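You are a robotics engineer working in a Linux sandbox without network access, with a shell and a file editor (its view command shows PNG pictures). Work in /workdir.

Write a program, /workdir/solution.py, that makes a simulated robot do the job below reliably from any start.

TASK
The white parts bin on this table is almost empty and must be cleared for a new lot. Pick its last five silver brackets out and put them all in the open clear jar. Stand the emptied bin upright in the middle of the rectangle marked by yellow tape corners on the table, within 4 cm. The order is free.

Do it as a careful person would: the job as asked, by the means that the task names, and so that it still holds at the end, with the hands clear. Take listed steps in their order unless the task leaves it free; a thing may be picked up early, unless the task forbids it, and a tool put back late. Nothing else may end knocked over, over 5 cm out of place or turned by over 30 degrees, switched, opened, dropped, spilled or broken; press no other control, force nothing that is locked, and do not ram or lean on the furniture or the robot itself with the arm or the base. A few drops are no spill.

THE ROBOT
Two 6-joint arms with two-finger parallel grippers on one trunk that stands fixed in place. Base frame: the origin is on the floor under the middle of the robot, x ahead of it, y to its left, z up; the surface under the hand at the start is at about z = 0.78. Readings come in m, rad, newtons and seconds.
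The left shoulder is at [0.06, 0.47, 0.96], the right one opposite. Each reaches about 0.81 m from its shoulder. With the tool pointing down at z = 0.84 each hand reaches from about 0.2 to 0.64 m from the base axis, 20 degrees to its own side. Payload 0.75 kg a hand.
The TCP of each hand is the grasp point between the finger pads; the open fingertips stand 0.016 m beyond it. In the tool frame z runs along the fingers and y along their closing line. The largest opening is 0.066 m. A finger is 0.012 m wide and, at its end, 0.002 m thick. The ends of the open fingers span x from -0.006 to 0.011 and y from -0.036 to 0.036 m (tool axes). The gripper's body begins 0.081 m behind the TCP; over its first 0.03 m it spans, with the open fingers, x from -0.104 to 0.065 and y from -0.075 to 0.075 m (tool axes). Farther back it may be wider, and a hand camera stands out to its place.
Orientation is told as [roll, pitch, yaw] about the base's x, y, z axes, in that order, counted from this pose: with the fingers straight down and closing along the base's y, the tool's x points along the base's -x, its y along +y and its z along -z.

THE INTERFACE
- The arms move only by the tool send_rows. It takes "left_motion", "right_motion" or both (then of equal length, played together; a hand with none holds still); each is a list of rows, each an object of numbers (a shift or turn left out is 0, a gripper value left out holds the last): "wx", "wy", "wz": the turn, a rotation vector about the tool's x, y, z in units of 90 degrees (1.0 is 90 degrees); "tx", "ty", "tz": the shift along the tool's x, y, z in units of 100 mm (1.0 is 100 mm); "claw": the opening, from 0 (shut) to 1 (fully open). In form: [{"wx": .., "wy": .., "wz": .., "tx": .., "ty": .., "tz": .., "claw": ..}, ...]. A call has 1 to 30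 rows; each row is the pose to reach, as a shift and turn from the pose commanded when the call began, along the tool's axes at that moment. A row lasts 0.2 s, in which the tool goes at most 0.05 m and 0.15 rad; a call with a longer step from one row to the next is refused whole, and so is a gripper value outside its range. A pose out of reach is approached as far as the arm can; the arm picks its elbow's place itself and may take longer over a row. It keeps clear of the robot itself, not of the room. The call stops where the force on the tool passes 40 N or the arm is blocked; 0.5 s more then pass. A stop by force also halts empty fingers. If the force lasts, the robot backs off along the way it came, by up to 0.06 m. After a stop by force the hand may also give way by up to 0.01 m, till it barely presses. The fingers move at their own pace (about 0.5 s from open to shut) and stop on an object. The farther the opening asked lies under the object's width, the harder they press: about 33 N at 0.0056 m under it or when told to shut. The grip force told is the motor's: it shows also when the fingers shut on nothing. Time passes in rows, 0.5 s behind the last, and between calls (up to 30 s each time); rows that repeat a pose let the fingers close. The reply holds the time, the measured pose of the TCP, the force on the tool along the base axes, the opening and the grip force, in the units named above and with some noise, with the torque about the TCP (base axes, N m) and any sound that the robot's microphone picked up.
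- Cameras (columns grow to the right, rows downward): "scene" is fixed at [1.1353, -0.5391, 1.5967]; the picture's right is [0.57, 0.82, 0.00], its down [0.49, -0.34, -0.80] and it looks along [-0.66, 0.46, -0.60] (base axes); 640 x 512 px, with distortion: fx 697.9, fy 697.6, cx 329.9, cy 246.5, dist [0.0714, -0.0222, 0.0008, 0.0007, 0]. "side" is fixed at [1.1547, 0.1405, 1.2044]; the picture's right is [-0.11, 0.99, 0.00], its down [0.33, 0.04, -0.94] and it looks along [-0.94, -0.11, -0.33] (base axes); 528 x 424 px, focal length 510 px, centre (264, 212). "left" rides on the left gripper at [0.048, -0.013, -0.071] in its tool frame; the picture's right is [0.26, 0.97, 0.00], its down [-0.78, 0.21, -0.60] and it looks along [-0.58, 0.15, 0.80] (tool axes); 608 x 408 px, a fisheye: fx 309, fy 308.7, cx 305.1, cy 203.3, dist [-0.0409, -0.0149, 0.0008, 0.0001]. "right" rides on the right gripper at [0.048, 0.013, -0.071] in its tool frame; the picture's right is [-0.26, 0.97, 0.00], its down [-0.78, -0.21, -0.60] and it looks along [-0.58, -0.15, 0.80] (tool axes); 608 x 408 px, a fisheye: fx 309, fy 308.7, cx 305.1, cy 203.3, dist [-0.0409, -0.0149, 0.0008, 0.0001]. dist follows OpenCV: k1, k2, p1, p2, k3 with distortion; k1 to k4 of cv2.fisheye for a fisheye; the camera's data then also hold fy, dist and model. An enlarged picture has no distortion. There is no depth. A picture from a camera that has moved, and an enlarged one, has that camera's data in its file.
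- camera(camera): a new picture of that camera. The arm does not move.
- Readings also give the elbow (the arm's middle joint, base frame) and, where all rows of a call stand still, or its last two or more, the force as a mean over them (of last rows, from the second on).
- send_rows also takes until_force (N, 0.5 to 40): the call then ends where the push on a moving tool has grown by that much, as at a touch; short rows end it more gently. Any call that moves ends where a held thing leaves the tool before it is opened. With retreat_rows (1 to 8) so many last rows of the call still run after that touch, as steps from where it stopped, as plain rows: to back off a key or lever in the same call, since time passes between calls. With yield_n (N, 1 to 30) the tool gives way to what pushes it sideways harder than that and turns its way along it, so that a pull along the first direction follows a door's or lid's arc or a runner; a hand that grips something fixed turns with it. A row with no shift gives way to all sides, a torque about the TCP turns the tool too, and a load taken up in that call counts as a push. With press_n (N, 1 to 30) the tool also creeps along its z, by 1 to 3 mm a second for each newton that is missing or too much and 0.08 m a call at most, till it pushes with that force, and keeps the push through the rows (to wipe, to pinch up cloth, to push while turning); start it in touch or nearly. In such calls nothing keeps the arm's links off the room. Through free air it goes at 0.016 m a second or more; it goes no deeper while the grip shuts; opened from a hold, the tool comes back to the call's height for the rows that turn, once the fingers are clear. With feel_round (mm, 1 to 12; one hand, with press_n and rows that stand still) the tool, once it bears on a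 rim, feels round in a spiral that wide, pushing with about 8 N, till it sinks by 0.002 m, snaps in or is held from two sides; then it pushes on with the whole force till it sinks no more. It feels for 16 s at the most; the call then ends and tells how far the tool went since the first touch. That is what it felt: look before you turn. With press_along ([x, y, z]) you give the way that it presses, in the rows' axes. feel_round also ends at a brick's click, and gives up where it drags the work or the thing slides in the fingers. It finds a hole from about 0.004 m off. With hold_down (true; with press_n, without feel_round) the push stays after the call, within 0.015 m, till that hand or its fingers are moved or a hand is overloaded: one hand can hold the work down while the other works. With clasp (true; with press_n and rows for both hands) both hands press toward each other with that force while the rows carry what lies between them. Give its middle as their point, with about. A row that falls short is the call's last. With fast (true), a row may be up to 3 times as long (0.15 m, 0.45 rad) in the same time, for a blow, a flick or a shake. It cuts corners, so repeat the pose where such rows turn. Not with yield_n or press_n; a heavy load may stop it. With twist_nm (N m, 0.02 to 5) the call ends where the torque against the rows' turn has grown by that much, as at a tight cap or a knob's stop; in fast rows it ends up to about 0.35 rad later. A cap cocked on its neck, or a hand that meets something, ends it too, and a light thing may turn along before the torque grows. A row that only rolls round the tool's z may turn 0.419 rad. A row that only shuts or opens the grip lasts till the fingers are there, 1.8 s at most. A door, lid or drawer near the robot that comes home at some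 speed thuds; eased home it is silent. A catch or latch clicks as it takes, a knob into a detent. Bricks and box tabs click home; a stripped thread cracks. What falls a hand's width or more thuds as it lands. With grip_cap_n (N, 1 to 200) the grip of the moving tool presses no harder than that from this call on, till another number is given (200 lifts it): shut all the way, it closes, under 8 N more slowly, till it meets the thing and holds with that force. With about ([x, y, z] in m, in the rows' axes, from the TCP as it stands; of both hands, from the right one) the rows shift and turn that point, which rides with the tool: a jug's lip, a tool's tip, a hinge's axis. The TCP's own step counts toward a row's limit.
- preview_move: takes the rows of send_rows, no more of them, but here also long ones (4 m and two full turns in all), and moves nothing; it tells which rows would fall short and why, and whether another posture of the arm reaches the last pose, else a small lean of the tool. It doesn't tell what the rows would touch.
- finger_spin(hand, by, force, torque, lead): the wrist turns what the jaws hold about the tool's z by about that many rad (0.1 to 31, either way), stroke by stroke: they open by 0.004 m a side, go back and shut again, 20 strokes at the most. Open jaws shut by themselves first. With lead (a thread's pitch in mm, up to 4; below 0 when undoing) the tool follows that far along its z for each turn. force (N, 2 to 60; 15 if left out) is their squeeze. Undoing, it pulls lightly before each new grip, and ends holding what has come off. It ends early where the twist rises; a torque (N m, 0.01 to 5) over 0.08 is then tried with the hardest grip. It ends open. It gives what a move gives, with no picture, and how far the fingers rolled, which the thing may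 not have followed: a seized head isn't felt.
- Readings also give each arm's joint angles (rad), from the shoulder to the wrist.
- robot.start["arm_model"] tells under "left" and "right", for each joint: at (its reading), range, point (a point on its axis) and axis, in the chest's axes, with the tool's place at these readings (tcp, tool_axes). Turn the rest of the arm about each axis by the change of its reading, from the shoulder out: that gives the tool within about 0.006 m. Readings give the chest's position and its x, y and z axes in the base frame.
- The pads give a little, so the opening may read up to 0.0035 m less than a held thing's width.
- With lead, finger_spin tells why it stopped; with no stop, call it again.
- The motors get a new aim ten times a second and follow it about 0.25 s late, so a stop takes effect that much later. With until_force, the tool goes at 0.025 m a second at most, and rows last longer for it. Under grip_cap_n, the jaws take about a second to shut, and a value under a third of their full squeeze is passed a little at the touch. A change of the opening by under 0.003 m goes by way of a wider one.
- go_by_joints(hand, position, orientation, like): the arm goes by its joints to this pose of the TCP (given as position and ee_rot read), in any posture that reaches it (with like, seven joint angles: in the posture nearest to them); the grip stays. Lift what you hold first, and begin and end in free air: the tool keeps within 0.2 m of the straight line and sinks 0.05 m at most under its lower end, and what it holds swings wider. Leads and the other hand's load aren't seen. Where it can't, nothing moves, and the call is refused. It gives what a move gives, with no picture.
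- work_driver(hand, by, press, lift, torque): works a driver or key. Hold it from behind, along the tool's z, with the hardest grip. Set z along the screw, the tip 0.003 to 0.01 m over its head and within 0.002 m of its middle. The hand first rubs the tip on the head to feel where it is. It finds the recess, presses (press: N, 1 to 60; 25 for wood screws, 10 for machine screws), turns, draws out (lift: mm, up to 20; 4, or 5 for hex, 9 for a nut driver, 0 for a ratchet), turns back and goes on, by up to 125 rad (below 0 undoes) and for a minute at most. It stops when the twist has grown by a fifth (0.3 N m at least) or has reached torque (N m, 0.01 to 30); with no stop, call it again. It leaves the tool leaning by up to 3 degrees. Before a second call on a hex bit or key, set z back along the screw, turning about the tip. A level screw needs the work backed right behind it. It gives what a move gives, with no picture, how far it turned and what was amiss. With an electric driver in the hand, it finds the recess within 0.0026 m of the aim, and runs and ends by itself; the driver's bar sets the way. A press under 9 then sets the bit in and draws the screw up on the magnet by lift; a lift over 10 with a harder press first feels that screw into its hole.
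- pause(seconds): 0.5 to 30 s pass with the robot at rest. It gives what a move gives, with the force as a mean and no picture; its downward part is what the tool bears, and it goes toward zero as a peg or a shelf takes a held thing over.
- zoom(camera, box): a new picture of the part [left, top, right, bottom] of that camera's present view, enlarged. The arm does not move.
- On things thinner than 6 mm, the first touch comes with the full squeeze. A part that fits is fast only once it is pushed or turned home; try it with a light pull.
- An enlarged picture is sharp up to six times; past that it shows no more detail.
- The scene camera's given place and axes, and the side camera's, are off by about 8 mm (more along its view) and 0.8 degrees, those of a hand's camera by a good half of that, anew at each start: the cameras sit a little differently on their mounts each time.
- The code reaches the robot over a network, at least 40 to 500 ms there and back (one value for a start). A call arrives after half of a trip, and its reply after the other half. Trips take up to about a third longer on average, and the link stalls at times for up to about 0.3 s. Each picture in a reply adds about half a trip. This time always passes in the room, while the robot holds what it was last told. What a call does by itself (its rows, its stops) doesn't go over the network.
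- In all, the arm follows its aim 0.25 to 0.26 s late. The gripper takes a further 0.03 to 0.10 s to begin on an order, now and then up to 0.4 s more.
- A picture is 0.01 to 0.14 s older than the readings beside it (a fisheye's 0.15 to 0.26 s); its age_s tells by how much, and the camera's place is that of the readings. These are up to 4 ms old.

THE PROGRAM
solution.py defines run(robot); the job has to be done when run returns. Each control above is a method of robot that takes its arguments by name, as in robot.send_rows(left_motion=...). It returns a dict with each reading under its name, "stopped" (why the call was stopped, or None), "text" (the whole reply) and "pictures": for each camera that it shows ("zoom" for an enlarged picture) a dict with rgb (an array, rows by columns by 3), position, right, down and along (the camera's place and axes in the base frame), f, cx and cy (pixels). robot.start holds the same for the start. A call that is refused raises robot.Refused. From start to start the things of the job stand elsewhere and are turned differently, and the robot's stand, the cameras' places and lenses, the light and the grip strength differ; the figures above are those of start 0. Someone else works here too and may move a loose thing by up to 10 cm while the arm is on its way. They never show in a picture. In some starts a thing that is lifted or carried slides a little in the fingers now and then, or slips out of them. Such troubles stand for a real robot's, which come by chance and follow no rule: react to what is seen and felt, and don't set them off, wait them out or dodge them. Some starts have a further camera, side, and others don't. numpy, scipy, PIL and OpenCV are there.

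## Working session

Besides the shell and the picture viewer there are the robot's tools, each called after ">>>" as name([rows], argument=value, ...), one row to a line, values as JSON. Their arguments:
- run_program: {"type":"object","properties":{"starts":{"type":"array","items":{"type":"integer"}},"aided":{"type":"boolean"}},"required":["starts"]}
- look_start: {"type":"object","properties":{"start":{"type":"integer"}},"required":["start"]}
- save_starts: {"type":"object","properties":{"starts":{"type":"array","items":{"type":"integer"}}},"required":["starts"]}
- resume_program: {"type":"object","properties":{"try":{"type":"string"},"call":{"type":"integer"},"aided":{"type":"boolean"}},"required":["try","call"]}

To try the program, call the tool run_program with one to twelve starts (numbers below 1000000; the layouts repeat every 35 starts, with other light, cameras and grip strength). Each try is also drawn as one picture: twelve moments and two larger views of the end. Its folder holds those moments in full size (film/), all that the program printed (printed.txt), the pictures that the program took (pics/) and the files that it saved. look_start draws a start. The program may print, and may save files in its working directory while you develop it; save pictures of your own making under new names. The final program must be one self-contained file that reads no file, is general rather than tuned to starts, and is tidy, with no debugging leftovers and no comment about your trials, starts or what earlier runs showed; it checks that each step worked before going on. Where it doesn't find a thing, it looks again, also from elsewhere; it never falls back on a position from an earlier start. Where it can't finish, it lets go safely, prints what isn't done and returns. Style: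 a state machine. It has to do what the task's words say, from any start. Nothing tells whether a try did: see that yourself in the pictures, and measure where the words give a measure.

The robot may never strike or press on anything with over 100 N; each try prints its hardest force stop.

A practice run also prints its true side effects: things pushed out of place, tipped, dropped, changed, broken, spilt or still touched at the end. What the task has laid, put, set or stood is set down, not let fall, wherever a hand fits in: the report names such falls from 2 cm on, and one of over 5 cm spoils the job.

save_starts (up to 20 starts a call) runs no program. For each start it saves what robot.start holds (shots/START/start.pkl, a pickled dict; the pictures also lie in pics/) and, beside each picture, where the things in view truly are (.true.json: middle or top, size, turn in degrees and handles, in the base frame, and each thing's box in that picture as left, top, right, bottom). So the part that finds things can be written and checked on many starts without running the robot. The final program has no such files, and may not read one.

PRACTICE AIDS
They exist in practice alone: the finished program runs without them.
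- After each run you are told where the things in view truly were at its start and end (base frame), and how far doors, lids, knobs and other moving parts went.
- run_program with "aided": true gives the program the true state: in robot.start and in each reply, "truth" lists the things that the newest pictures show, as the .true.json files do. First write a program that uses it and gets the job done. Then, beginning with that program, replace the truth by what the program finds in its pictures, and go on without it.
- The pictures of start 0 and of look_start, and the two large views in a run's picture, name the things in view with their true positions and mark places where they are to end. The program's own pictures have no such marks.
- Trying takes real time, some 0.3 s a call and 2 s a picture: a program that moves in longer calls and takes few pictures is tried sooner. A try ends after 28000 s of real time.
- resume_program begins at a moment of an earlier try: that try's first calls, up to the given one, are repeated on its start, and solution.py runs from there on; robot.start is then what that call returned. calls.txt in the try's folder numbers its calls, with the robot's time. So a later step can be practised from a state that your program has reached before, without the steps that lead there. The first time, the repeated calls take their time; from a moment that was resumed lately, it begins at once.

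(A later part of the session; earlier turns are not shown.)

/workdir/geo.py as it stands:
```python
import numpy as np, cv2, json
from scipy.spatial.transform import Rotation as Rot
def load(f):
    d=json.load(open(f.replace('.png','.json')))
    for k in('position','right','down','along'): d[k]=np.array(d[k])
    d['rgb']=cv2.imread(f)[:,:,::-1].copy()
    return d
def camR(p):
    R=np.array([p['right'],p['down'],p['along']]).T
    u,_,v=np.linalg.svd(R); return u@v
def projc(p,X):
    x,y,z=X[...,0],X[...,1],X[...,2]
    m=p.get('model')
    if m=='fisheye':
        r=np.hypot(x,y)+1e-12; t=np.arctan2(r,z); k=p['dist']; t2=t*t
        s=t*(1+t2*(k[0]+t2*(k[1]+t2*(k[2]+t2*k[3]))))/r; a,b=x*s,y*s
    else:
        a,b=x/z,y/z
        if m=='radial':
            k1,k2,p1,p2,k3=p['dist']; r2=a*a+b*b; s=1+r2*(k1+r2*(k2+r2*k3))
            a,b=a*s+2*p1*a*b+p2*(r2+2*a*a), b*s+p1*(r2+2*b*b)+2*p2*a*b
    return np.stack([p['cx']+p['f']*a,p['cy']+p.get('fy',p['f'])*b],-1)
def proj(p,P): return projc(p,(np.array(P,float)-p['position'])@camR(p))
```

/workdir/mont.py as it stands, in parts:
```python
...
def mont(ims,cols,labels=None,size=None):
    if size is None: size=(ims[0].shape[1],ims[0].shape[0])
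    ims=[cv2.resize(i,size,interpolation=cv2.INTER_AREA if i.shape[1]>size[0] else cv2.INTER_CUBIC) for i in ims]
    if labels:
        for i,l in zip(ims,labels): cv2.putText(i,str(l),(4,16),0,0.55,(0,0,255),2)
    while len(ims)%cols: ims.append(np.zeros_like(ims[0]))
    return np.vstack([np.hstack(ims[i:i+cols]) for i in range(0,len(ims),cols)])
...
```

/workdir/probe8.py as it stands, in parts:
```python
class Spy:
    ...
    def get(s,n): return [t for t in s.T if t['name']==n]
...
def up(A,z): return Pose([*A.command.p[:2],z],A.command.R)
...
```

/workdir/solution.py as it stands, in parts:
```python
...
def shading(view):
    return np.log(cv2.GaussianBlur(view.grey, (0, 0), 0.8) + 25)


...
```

View /workdir/v/a.png

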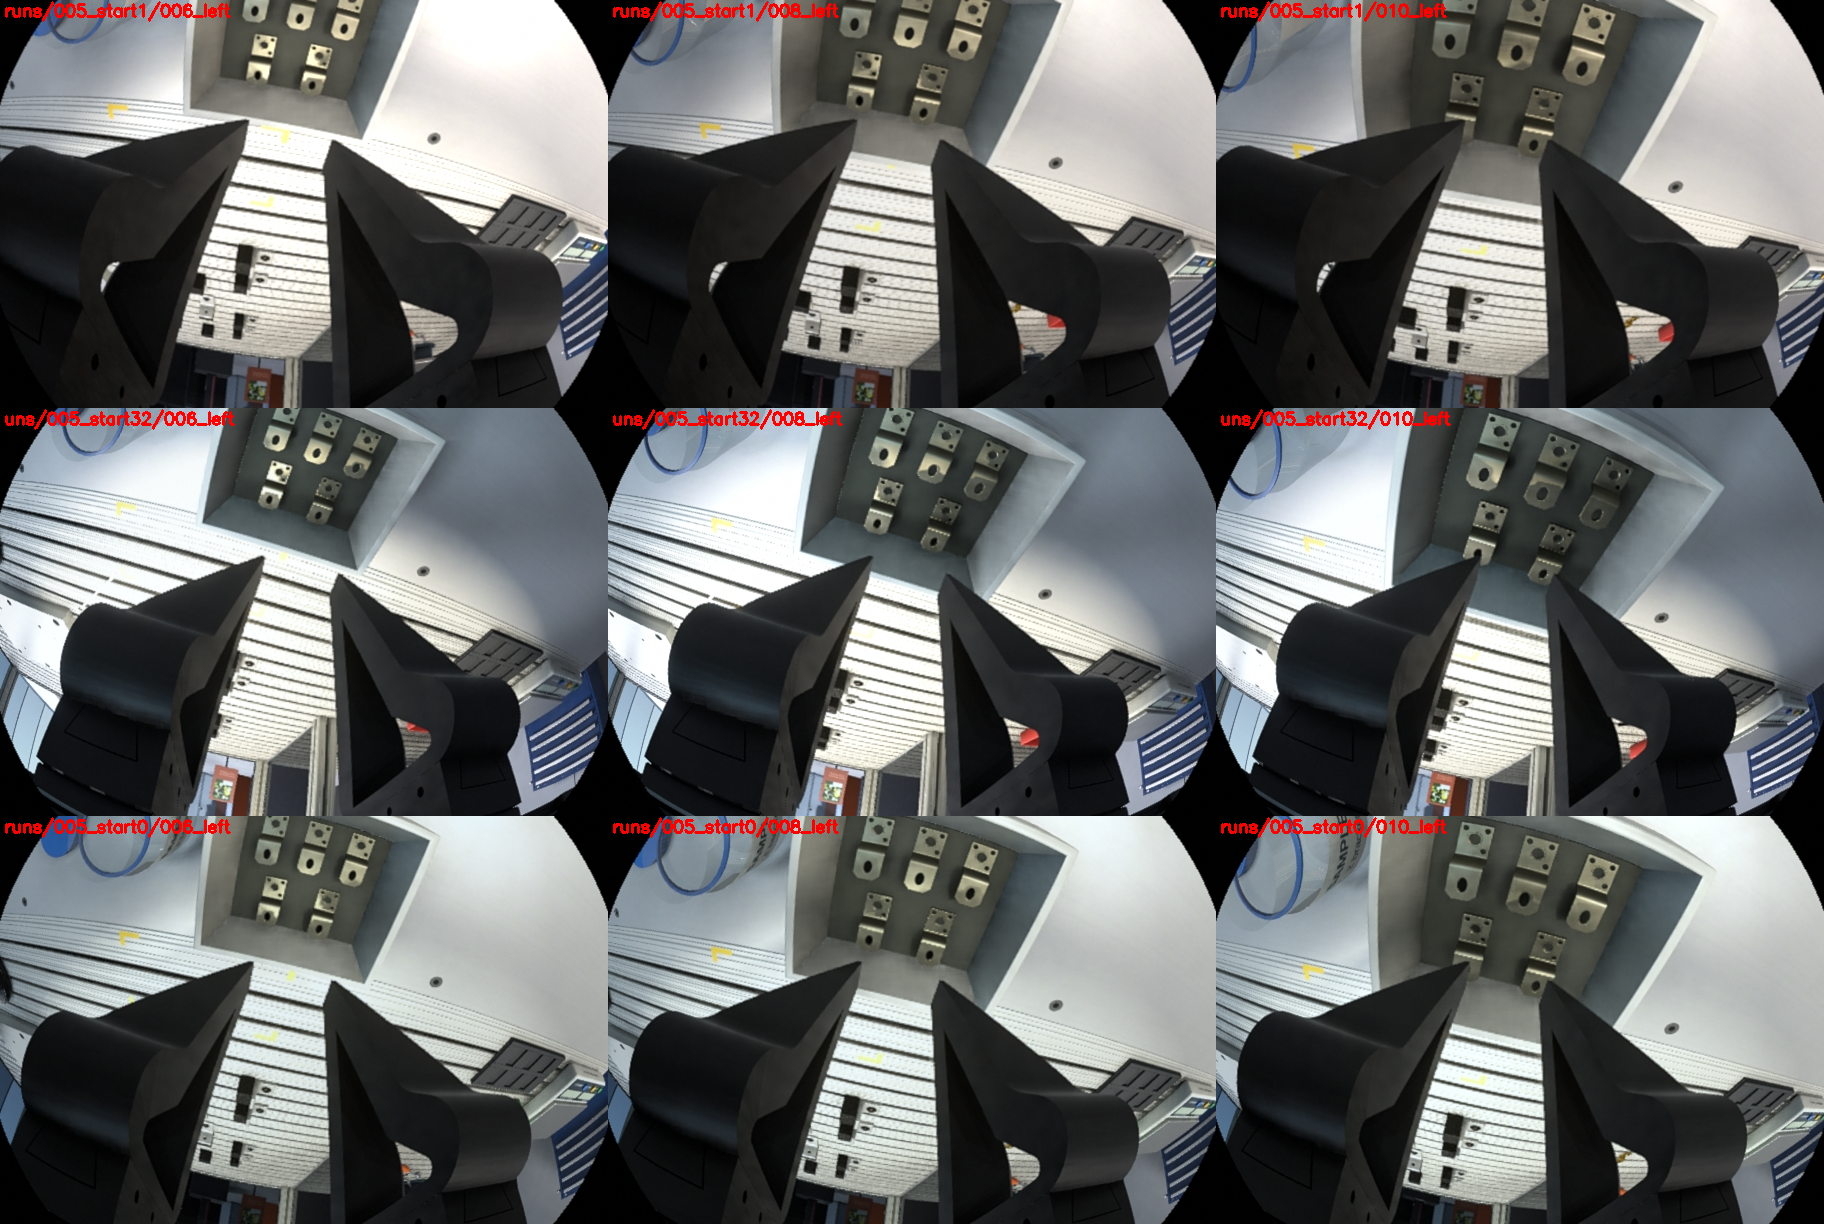

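```bash
cd /workdir && cp src/core.py src/core0.py && cat > src/core.py <<'EOF'
"""Empties the parts bin into the jar and moves the bin onto the tape marks.

The joint readings are some millimetres and degrees off, so every target is measured with a hand
camera against the fingertips. Things are found by matching models of their outlines. The bin's
tapered walls squeeze out of a pinch, so it is slid along the table with two fingertips.
"""
import copy
import itertools

import cv2
import numpy as np
from scipy.ndimage import map_coordinates
from scipy.spatial.transform import Rotation

# The workplace and the things of the job, in metres.
TABLE_Z = 0.78
WORK_MIDDLE, WORK_REACH = np.array([0.45, 0.0, TABLE_Z]), 0.27
BRACKET_COUNT = 5
BRACKET_HALF = np.array([0.017, 0.007, 0.0045])
BIN_HALF = np.array([0.060, 0.0635])
BIN_MOUTH_HALF = np.array([0.0545, 0.0582])
BIN_FLOOR_HALF = np.array([0.0417, 0.0455])
BIN_HEIGHT, BIN_FLOOR = 0.066, 0.040
JAR_RADIUS, JAR_HEIGHT = 0.038, 0.083
RING_RADIUS, RING_Z = 0.0305, 0.069
TAPE_HALF = np.array([0.056, 0.095])

# The robot. TIP is the point between the fingertips, from the TCP; WRIST is counted from TIP.
FULL_OPENING = 0.066
TIP = np.array([0.0028, 0.0, 0.016])
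WRIST = np.array([-0.0028, 0.0, -0.216])
TOOL_DOWN = np.diag([-1.0, 1.0, -1.0])
UP = np.array([0.0, 0.0, 1.0])


# Geometry

def turn(vector):
    return Rotation.from_rotvec(vector).as_matrix()


def turn_between(a, b):
    return Rotation.from_matrix(b @ a.T).as_rotvec()


def unit(v):
    return v / (np.linalg.norm(v, axis=-1, keepdims=True) + 1e-12)


def apart(a, b):
    """The level distance between points."""
    return np.linalg.norm((np.asarray(a) - b)[..., :2], axis=-1)


class Pose:
    """A position p and axes R. Calling it takes points from its own frame to the outer one."""

    def __init__(self, position, axes=np.eye(3)):
        self.p, self.R = np.array(position, float), np.array(axes, float)

    def __call__(self, points):
        return np.asarray(points) @ self.R.T + self.p

    def __matmul__(self, other):
        return Pose(self(other.p), self.R @ other.R)

    def __add__(self, shift):
        return Pose(self.p + shift, self.R)

    def inverse(self):
        return Pose(-self.R.T @ self.p, self.R.T)

    def nudged(self, step):
        return Pose(self.p + step[:3], turn(step[3:]) @ self.R)

    def at_height(self, z):
        return Pose([self.p[0], self.p[1], z], self.R)

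    @property
    def yaw(self):
        return np.arctan2(self.R[1, 0], self.R[0, 0])


def turned_about(point, axes):
    return Pose(point - axes @ point, axes)


class Outline:
    """Points on a thing's edges, the way each edge runs, and the way to its brighter side."""

    def __init__(self, *parts):
        self.points, self.along, self.across = (np.vstack(column) for column in zip(*parts))


def line(start, end, across, count):
    start, end = np.array(start, float), np.array(end, float)
    return np.linspace(start, end, count), np.tile(unit(end - start), (count, 1)), np.tile(across, (count, 1))


def circle(middle, radius, count):
    angles = np.arange(count) * 2 * np.pi / count
    outward = np.c_[np.cos(angles), np.sin(angles), np.zeros(count)]
    return middle + radius * outward, np.cross(UP, outward), outward


def rectangle(half, z, count):
    (a, b), k = half, 0.92
    return ([line((s * a, -k * b, z), (s * a, k * b, z), (s, 0, 0), count) for s in (-1, 1)]
            + [line((-k * a, s * b, z), (k * a, s * b, z), (0, s, 0), count) for s in (-1, 1)])


# Pictures

def sample(image, pixels, outside=np.nan):
    return map_coordinates(image, [pixels[..., 1], pixels[..., 0]], order=1, cval=outside)


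class View:
    """A picture with its camera. clear marks the pixels that the robot's own hand doesn't hide."""

    def __init__(self, picture):
        self.lens, self.rgb = picture, picture["rgb"].astype(np.float32)
        axes = np.array([picture["right"], picture["down"], picture["along"]]).T
        self.pose = Pose(picture["position"], Rotation.from_matrix(axes).as_matrix())
        self.shading = np.log(cv2.GaussianBlur(self.rgb.mean(2), (0, 0), 0.8) + 25)
        self.clear = np.ones(self.shading.shape, np.float32)
        self.hand = None

    def project(self, points):
        local = (np.asarray(points) - self.pose.p) @ self.pose.R
        x, y, z = local[..., 0], local[..., 1], local[..., 2]
        lens = self.lens
        if lens.get("model") == "fisheye":
            r = np.hypot(x, y) + 1e-12
            angle = np.minimum(np.arctan2(r, z), 1.5)
            scale = angle * np.polyval([*lens["dist"][::-1], 1], angle ** 2) / r
            a, b = x * scale, y * scale
        else:
            a, b = x / np.maximum(z, 1e-3), y / np.maximum(z, 1e-3)
            if "dist" in lens:
                k1, k2, p1, p2, k3 = lens["dist"]
                r2 = np.minimum(a * a + b * b, 1.5)
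                scale = np.polyval([k3, k2, k1, 1], r2)
                a, b = (a * scale + 2 * p1 * a * b + p2 * (r2 + 2 * a * a),
                        b * scale + p1 * (r2 + 2 * b * b) + 2 * p2 * a * b)
        return np.stack([lens["cx"] + lens["f"] * a, lens["cy"] + lens.get("fy", lens["f"]) * b], -1)

    def shows(self, points):
        return sample(self.clear, self.project(points), 0.0) > 0.99

    def pixel_size(self, point):
        return np.linalg.norm(point - self.pose.p) / self.lens["f"]

    def moved(self, change):
        other = copy.copy(self)
        other.pose = change @ self.pose
        other.hand = self.hand and change @ self.hand
        return other

    def tint(self, weights, width):
        """How much more of a colour the streaks under width pixels have than their surroundings."""
        rgb = cv2.GaussianBlur(self.rgb, (0, 0), 0.7)
        colour = rgb @ np.float32(weights) / (rgb.mean(2) + 40)
        size = int(width) | 1
        return cv2.morphologyEx(colour, cv2.MORPH_TOPHAT, cv2.getStructuringElement(cv2.MORPH_ELLIPSE, (size, size)))


class Search:
    """Slides shapes over a square of the table and scores them on the picture as seen from above.

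    response turns the picture, mapped onto a level plane, into the field that the shapes sum up.
    """

    def __init__(self, view, image, response, middle, reach, size, cell):
        self.view, self.response, self.middle, self.cell = view, response, middle, cell
        self.image = cv2.GaussianBlur(image, (0, 0), max(0.3, 0.4 * cell / view.pixel_size(middle)))
        self.steps, self.margin = int(reach / cell), int(size / cell) + 2
        self.fields = {}
        self.best = np.full((2 * self.steps + 1,) * 2, -1.0, np.float32)
        self.winner = np.zeros(self.best.shape, int)
        self.shapes = []

    def field(self, level):
        if level not in self.fields:
            n = self.steps + self.margin
            grid = np.mgrid[-n:n + 1, -n:n + 1, level:level + 1][..., 0].transpose(1, 2, 0)
            pixels = self.view.project(self.middle + grid * [self.cell, self.cell, 0.001]).astype(np.float32)
            patch = cv2.remap(self.image, pixels, None, cv2.INTER_LINEAR, borderMode=cv2.BORDER_REPLICATE)
            self.fields[level] = self.response(patch, cv2.remap(self.view.clear, pixels, None, cv2.INTER_LINEAR) > 0.99)
        return self.fields[level]

    def add(self, pose, points, weights):
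        """Tries a shape in this pose, counted from the square's middle, at every place."""
        points, n = pose(points), len(self.best)
        total = 0
        for (i, j), level, weight in zip(np.rint(points[:, :2] / self.cell).astype(int) + self.margin,
                                         np.rint(points[:, 2] * 500).astype(int) * 2, weights.tolist()):
            total += weight * self.field(level)[i:i + n, j:j + n]
        score = total.real / len(points)
        self.winner[score > self.best] = len(self.shapes)
        self.best = np.maximum(self.best, score)
        self.shapes.append(pose)

    def add_edges(self, pose, outline, visible, order):
        """Order 1 asks for edges that are brighter on the outline's side, order 2 for any edges."""
        along, across = outline.along[visible] @ pose.R.T, outline.across[visible] @ pose.R.T
        sight = self.view.pose.p - self.middle
        along = along - along[:, 2:] * sight / sight[2]
        normals = along[:, 1] - 1j * along[:, 0]
        normals *= np.where(normals.real * across[:, 0] + normals.imag * across[:, 1] < 0, -1, 1)
        self.add(pose, outline.points[visible], np.conj(normals / (abs(normals) + 1e-9)) ** order)

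    def peaks(self, count, spacing):
        best = self.best.copy()
        cells = np.indices(best.shape).transpose(1, 2, 0)
        for _ in range(count):
            top = np.unravel_index(best.argmax(), best.shape)
            shift = np.r_[(np.array(top) - self.steps) * self.cell, 0]
            yield float(best[top]), self.shapes[self.winner[top]] + self.middle + shift
            best[apart(cells, top) * self.cell < spacing] = -1


def edge_response(order, faint, blur):
    def response(patch, clear):
        gx, gy = np.gradient(patch)
        slope = np.hypot(gx, gy) + 1e-9
        field = ((gx + 1j * gy) / slope) ** order * clear * slope / (slope + faint)
        return cv2.GaussianBlur(field.real, (0, 0), blur) + 1j * cv2.GaussianBlur(field.imag, (0, 0), blur)
    return response


def colour_response(full, slack):
    def response(patch, clear):
        field = cv2.dilate(np.clip(patch / full, 0, 1) * clear, np.ones((slack, slack), np.uint8))
        field = cv2.GaussianBlur(field, (0, 0), 1.0)
        return field - cv2.blur(field, (6 * slack + 1,) * 2)
    return response


def edge_normals(view, outline, pose):
    pixels = view.project(pose(outline.points))
    along = view.project(pose(outline.points + 1e-4 * outline.along)) - pixels
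    across = view.project(pose(outline.points + 1e-4 * outline.across)) - pixels
    normals = unit(along[:, ::-1] * [-1, 1])
    return pixels, normals * np.sign((normals * across).sum(1))[:, None]


def fit_outline(view, image, outline, guess, spread, reaches, visible=None, ridge=False, least=0.03):
    """Pulls an outline onto the image's edges or ridges, looking so many pixels far in each round.

    spread is how far the guess may be off in its six freedoms. Gives the pose, which points lie on
    an edge, and which points the picture can show at all.
    """
    pose, spread = guess, np.array(spread, float)
    for reach in reaches:
        pixels, normals = edge_normals(view, outline, pose)
        offsets = np.arange(-reach - 1, reach + 1.01, 0.25)
        probes = pixels[:, None] + offsets[:, None] * normals[:, None]
        profile = sample(image, probes)
        signal = np.nan_to_num(profile[:, 4:-4] if ridge else profile[:, 8:] - profile[:, :-8])
        signal *= sample(view.clear, probes[:, 4:-4], 0.0) > 0.99
        offsets = offsets[4:-4]
        best = (signal * (1 - 0.5 * (offsets / reach) ** 2)).argmax(1)
        near = np.abs(offsets - offsets[best][:, None]) <= (reach if ridge else 1.25)
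        peak = (signal * near).max(1)
        mass = np.maximum(signal * near - (0.5 if ridge else 0.7) * peak[:, None], 0) + 1e-9
        targets = pixels + ((mass * offsets).sum(1) / mass.sum(1))[:, None] * normals
        seen = view.shows(pose(outline.points)) & (visible(pose) if visible else True)
        weights = seen * (peak > least) * np.clip(peak / (3 * least), 0, 1)

        def misses(at):
            return ((view.project(at(outline.points)) - targets) * normals).sum(1)

        for _ in range(4):
            miss = misses(pose)
            slope = np.array([misses(pose.nudged(1e-5 * e)) - miss for e in np.eye(6)]).T / 1e-5
            w = weights / (1 + (miss / (0.25 * reach)) ** 2)
            drift = np.r_[pose.p - guess.p, turn_between(guess.R, pose.R)]
            pose = pose.nudged(-np.linalg.solve(slope.T @ (w[:, None] * slope) + np.diag(spread ** -2),
                                                slope.T @ (w * miss) + drift / spread ** 2))
    return pose, (weights > 0) & (np.abs(misses(pose)) < (2.0 if ridge else 1.2)), seen
EOF
cat > src/see.py <<'EOF'


# Finding the things

BIN_OUTLINE = Outline(*rectangle(BIN_FLOOR_HALF, BIN_FLOOR, 20), *rectangle(BIN_MOUTH_HALF, BIN_HEIGHT, 20))
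RING_OUTLINE = Outline(circle(RING_Z * UP, RING_RADIUS, 72))


def doubt(view):
    """How far a thing's pose in this view may be from a level pose on the table."""
    return [0.01, 0.01, 0.008, 0.06, 0.06, 0.1] if view.hand else [0.01, 0.01, 0.003, 0.008, 0.008, 0.1]


def over_bin_wall(view, pose, points):
    """Which points, given in the bin's frame, the camera sees through the bin's mouth."""
    eye = pose.inverse()(view.pose.p)
    at_rim = points + (eye - points) * ((BIN_HEIGHT - points[:, 2:]) / (eye[2] - points[:, 2:]))
    return (points[:, 2] >= BIN_HEIGHT) | (np.abs(at_rim[:, :2]) < BIN_MOUTH_HALF - 0.0025).all(1)


def find_bin(view, middle, reach):
    """The bin's pose at the middle of its underside, or None."""
    search = Search(view, view.shading, edge_response(1, 0.03, 0.8), middle, reach, 0.08, 0.002)
    visible = over_bin_wall(view, Pose(middle), BIN_OUTLINE.points) | True
    for yaw in np.radians(np.arange(-90, 90, 6)):
        search.add_edges(Pose(np.zeros(3), turn(yaw * UP)), BIN_OUTLINE, visible, 1)
    scale = max(1.0, 0.002 / view.pixel_size(middle))
    reaches = [max(2, k * scale) for k in (3.5, 2.5, 1.5)] + [3, 2]
    found, most = None, 0
    for (_, guess), quarter in itertools.product(search.peaks(4, 0.012), (0, np.pi / 2)):
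        pose, good, seen = fit_outline(view, view.shading, BIN_OUTLINE, guess.nudged(np.r_[0, 0, 0, quarter * UP]),
                                       doubt(view), reaches, lambda at: over_bin_wall(view, at, BIN_OUTLINE.points))
        merit = good.sum() - 0.5 * (seen & ~good).sum()
        if merit > most and pose.R[2, 2] > 0.98 and abs(pose.p[2] - middle[2]) < 0.03:
            found, most = pose, merit
            DBG['bin'] = (good.sum(), seen.sum(), good.reshape(8, -1).sum(1))
    return found if most > 45 else None


def find_jar(view, middle, reach):
    """The jar's pose at the middle of its underside, found by the blue ring on its neck, or None."""
    size = view.pixel_size(middle + RING_Z * UP)
    blue = view.tint([-0.75, -0.25, 1], 0.012 / size)
    search = Search(view, blue, colour_response(0.2, 3), middle, reach, RING_RADIUS, 0.002)
    search.add(Pose(np.zeros(3)), RING_OUTLINE.points, np.ones(len(RING_OUTLINE.points)))
    reaches = [max(3, k / size) for k in (0.008, 0.005, 0.004, 0.003)]
    found, most = None, 0
    for _, guess in search.peaks(4, 0.012):
        pose, good, seen = fit_outline(view, blue, RING_OUTLINE, guess, doubt(view), reaches, ridge=True, least=0.06)
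        merit = good.sum() - 0.5 * (seen & ~good).sum()
        if merit > most and pose.R[2, 2] > 0.98 and abs(pose(RING_Z * UP)[2] - RING_Z - middle[2]) < 0.025:
            found, most = pose, merit
            DBG['jar'] = (good.sum(), seen.sum())
    return found if most > 20 else None
EOF
cat > lib.py <<'EOF'
import pickle, json, glob, sys, time
DBG={}
for f in ('core','see'): exec(open(f'/workdir/src/{f}.py').read())
np.set_printoptions(suppress=True,linewidth=200,precision=4)
import geo, mont
def start(n): return pickle.load(open(f'/workdir/shots/{n}/start.pkl','rb'))
def truth(n):
    T={}
    for f in glob.glob(f'/workdir/shots/{n}/pics/*.true.json'):
        for t in json.load(open(f))['things']: T[t['name']]=t
    return T
def top(view,mid,half,cell,z=0,image=None):
    n=int(half/cell); g=np.mgrid[-n:n+1,-n:n+1,0:1][...,0].transpose(1,2,0)*cell+mid+[0,0,z]
    return cv2.remap(view.rgb[:,:,::-1].copy() if image is None else image,view.project(g).astype(np.float32),None,cv2.INTER_CUBIC)
EOF
cat > t1.py <<'EOF'
from lib import *
for n in range(35):
    s=start(n); T=truth(n); b=np.r_[T['white parts bin']['centre'][:2],.78]; j=np.r_[T['sample jar']['centre'][:2],.78]
    out=f'{n:2d}'
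    for cam in('scene','side'):
        v=View(s['pictures'][cam]); DBG.clear(); t=time.time()
        B=find_bin(v,WORK_MIDDLE,WORK_REACH); J=find_jar(v,WORK_MIDDLE,WORK_REACH)
        f=lambda P,q:'None' if P is None else str(((P.p-q)*1000).round().astype(int))
        out+=f" | {cam} {f(B,b)} {'' if B is None else round(np.degrees(B.yaw))} {[int(x) for x in DBG.get('bin',(0,0))[:2]]} jar {f(J,j)} {[int(x) for x in DBG.get('jar',())]}"
    print(out,round(time.time()-t,1))
EOF
python3 t1.py
```

```text
 0 | scene None  [55, 119] jar [11  5  0] [70, 72] | side [-7 -6 -1] 0 [116, 120] jar [-3 -6  0] [72, 72] 0.6
 1 | scene [-11   8 -10] 0 [126, 136] jar [ 0  9 -1] [72, 72] | side [-10 -10   1] 0 [106, 112] jar [ -9 -10   0] [70, 72] 0.6
 2 | scene [-2 -3 -8] -1 [114, 140] jar [ 0 -3 -1] [72, 72] | side [ 2 -2 -1] 0 [111, 113] jar [ 1 -5 -3] [58, 72] 0.6
 3 | scene [  1 -11 -10] 0 [131, 138] jar [ 9 -9 -1] [72, 72] | side [-3 -1 -1] 1 [100, 109] jar [ 1 -4 -1] [72, 72] 0.6
 4 | scene [  1 -12 -10] 1 [131, 134] jar [ 12 -11  -1] [72, 72] | side [-1 -7 -4] -1 [98, 106] jar [-12   1  -1] [59, 72] 0.6
 5 | scene [  0 -17  -4] 1 [120, 138] jar [  5 -15  -2] [72, 72] | side [-12   5  -2] 0 [86, 107] jar [-8  1 -2] [72, 72] 0.7
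 6 | scene [3 0 2] 0 [115, 120] jar [ 3 -1  1] [72, 72] | side [-4  8 -4] 0 [96, 110] jar [ 0  5 -3] [72, 72] 0.5
 7 | scene [-2  5  1] -1 [112, 117] jar [-2  4  1] [72, 72] | side [-3 -6 -7] 0 [115, 126] jar [ 9 -6 -1] [72, 72] 0.6
 8 | scene [-7 -1  0] 0 [106, 119] jar [-6 -1  1] [72, 72] | side [ 8 -3 -2] 0 [101, 111] jar [ 6  3 -1] [72, 72] 0.7
 9 | scene [-19  -8   1] -1 [105, 117] jar [-19  -8   1] [72, 72] | side [ 6  7 -4] 0 [88, 105] jar [11  1 -1] [72, 72] 0.7
10 | scene [ -4 -11  -5] 1 [118, 119] jar [  0 -14  -1] [72, 72] | side [-9 10 -4] 1 [89, 108] jar [-14  15  -3] [58, 72] 0.7
11 | scene [-4  5  0] -1 [139, 140] jar [-4  5  1] [72, 72] | side [-16   1  -4] 1 [105, 112] jar [-11  -3  -2] [72, 72] 0.7
12 | scene [ 6 -4  4] 1 [137, 138] jar [ 7 -7  2] [61, 72] | side [-8 -9 -4] 0 [123, 126] jar [-3 -9 -1] [67, 72] 0.6
13 | scene [-5 10 -7] 0 [112, 117] jar [ 1 18 -1] [70, 72] | side [-2  1 -6] 0 [122, 124] jar [13  0  0] [71, 72] 0.5
14 | scene [  2 -17  -1] 0 [133, 136] jar [  3 -17   1] [72, 72] | side [-21  15   0] 1 [99, 105] jar [-17   9   1] [68, 72] 0.7
15 | scene [  2  -9 -10] 2 [140, 140] jar [12 -4 -1] [72, 72] | side [-4 -6 -2] 0 [125, 126] jar [-4  0 -1] [58, 72] 0.6
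16 | scene [-6 -4  3] -2 [130, 134] jar [-5 -5  2] [72, 72] | side [  1 -14  -4] -2 [112, 113] jar [  5 -10  -1] [72, 72] 0.6
17 | scene [ 0 -8 -7] 0 [120, 140] jar [ 3 -5 -1] [72, 72] | side None  [55, 117] jar [22 -4 -1] [72, 72] 0.7
18 | scene [-7 -1 -2] 1 [112, 130] jar [-5 -4 -1] [72, 72] | side [-17   7  -6] 0 [97, 105] jar [-23  17  -3] [68, 72] 0.6
19 | scene [-8 -4 -3] 0 [120, 120] jar [-5 -1  1] [72, 72] | side [ 12 -14   4] 0 [98, 110] jar [ 14 -20   2] [70, 72] 0.6
20 | scene [-1 -2 -8] 0 [124, 136] jar [ 7 -1 -1] [72, 72] | side [ 8  2 -2] 0 [100, 109] jar [11 -2 -2] [72, 72] 0.9
21 | scene [-1 17 -6] 0 [111, 115] jar [ 8 15 -1] [72, 72] | side [-8  0  2] 0 [112, 112] jar [-8 -2  1] [70, 72] 0.7
22 | scene [  0 -10   2] 0 [135, 136] jar [ -2 -11   1] [72, 72] | side [ -3 -11   3] 0 [127, 128] jar [ -5 -15   0] [51, 72] 0.7
23 | scene [ -9 -17  -7] 0 [126, 132] jar [-12  -6  -1] [51, 72] | side [-10   6  -4] 0 [114, 122] jar [-3  5 -2] [72, 72] 0.8
24 | scene [ 0 -4 -9] 0 [129, 138] jar [ 7 -2 -1] [72, 72] | side [-2 -9  1] 0 [127, 128] jar [ -1 -10   0] [56, 72] 0.8
25 | scene [-8 -1 -2] 1 [127, 134] jar [-6 -5  0] [72, 72] | side [-10   7  -3] 0 [100, 109] jar [-5  3 -1] [72, 72] 0.7
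26 | scene [ -2 -11  -9] 0 [119, 132] jar [  8 -10  -1] [72, 72] | side [ 6  3 -5] 0 [104, 128] jar [ 9 13 -1] [56, 72] 0.7
27 | scene [-6  4 -1] -1 [127, 132] jar [-5  3  0] [72, 72] | side [ 0 -5 -4] 0 [112, 112] jar [ 5  1 -1] [72, 72] 0.7
28 | scene [ 3 -1  0] 0 [116, 130] jar [ 4 -5  1] [72, 72] | side [5 5 0] 0 [122, 126] jar [5 4 0] [69, 72] 0.7
29 | scene [-1 10 -3] 0 [133, 140] jar [ 1 12 -1] [72, 72] | side [11 -1 -5] 0 [101, 112] jar [16 -2 -1] [72, 72] 0.7
30 | scene [-18 -12   2] 1 [135, 136] jar [-13 -13   2] [72, 72] | side [  0 -12   0] 0 [113, 114] jar [  2 -12   0] [62, 72] 0.7
31 | scene [-8 -4 -6] 0 [128, 138] jar [-2 -4 -1] [72, 72] | side [-6 -2 -6] 0 [108, 128] jar [-9 13 -1] [59, 72] 0.8
32 | scene [16 -9 -4] 1 [115, 136] jar [18 -4  0] [48, 72] | side [-8  4 -6] 0 [123, 126] jar [ 2  6 -1] [72, 72] 1.0
33 | scene [-7  3 -3] 0 [125, 138] jar [-3  2  0] [72, 72] | side [15  4 -1] 1 [95, 103] jar [18  1 -3] [70, 72] 0.9
34 | scene [-1 -3  9] 0 [136, 136] jar [ -3 -10   2] [51, 72] | side [ 4  8 -2] 0 [99, 112] jar [ 7  5 -2] [72, 72] 0.8
```

```bash
cd /workdir && python3 - <<'EOF'
s=open('src/see.py').read()
s=s.replace("""    visible = over_bin_wall(view, Pose(middle), BIN_OUTLINE.points) | True
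    for yaw in np.radians(np.arange(-90, 90, 6)):
        search.add_edges(Pose(np.zeros(3), turn(yaw * UP)), BIN_OUTLINE, visible, 1)
""","""    for pose in headings(6, 180):
        search.add_edges(pose, BIN_OUTLINE, over_bin_wall(view, pose + middle, BIN_OUTLINE.points), 1)
""")
s=s.replace('''def doubt(view):''','''def headings(step, span):
    return [Pose(np.zeros(3), turn(yaw * UP)) for yaw in np.radians(np.arange(-span / 2, span / 2, step))]


def doubt(view):''')
open('src/see.py','w').write(s)
EOF
python3 t1.py | awk '{print}' | grep -E "None|^ 0|^17"
cat > t2.py <<'EOF'
from lib import *
ims=[]
for n in [0,1,2,5,7,9,13,17,22,26,32,34]:
    s=start(n); T=truth(n)
    v=View(s['pictures']['scene']); B=find_bin(v,WORK_MIDDLE,WORK_REACH)
    ims.append(top(v,B.p+[0.158,-0.08,0],0.13,0.0007).clip(0,255).astype('uint8'))
cv2.imwrite('v/a.png',mont.mont(ims,4))
EOF
python3 t2.py
```

```text
 0 | scene [ 7  8 -4] 0 [103, 115] jar [11  5  0] [70, 72] | side [-7 -6 -1] 0 [116, 120] jar [-3 -6  0] [72, 72] 0.7
17 | scene [ 0 -8 -7] 0 [120, 140] jar [ 3 -5 -1] [72, 72] | side [12 -2 -5] 0 [89, 111] jar [22 -4 -1] [72, 72] 0.7
```

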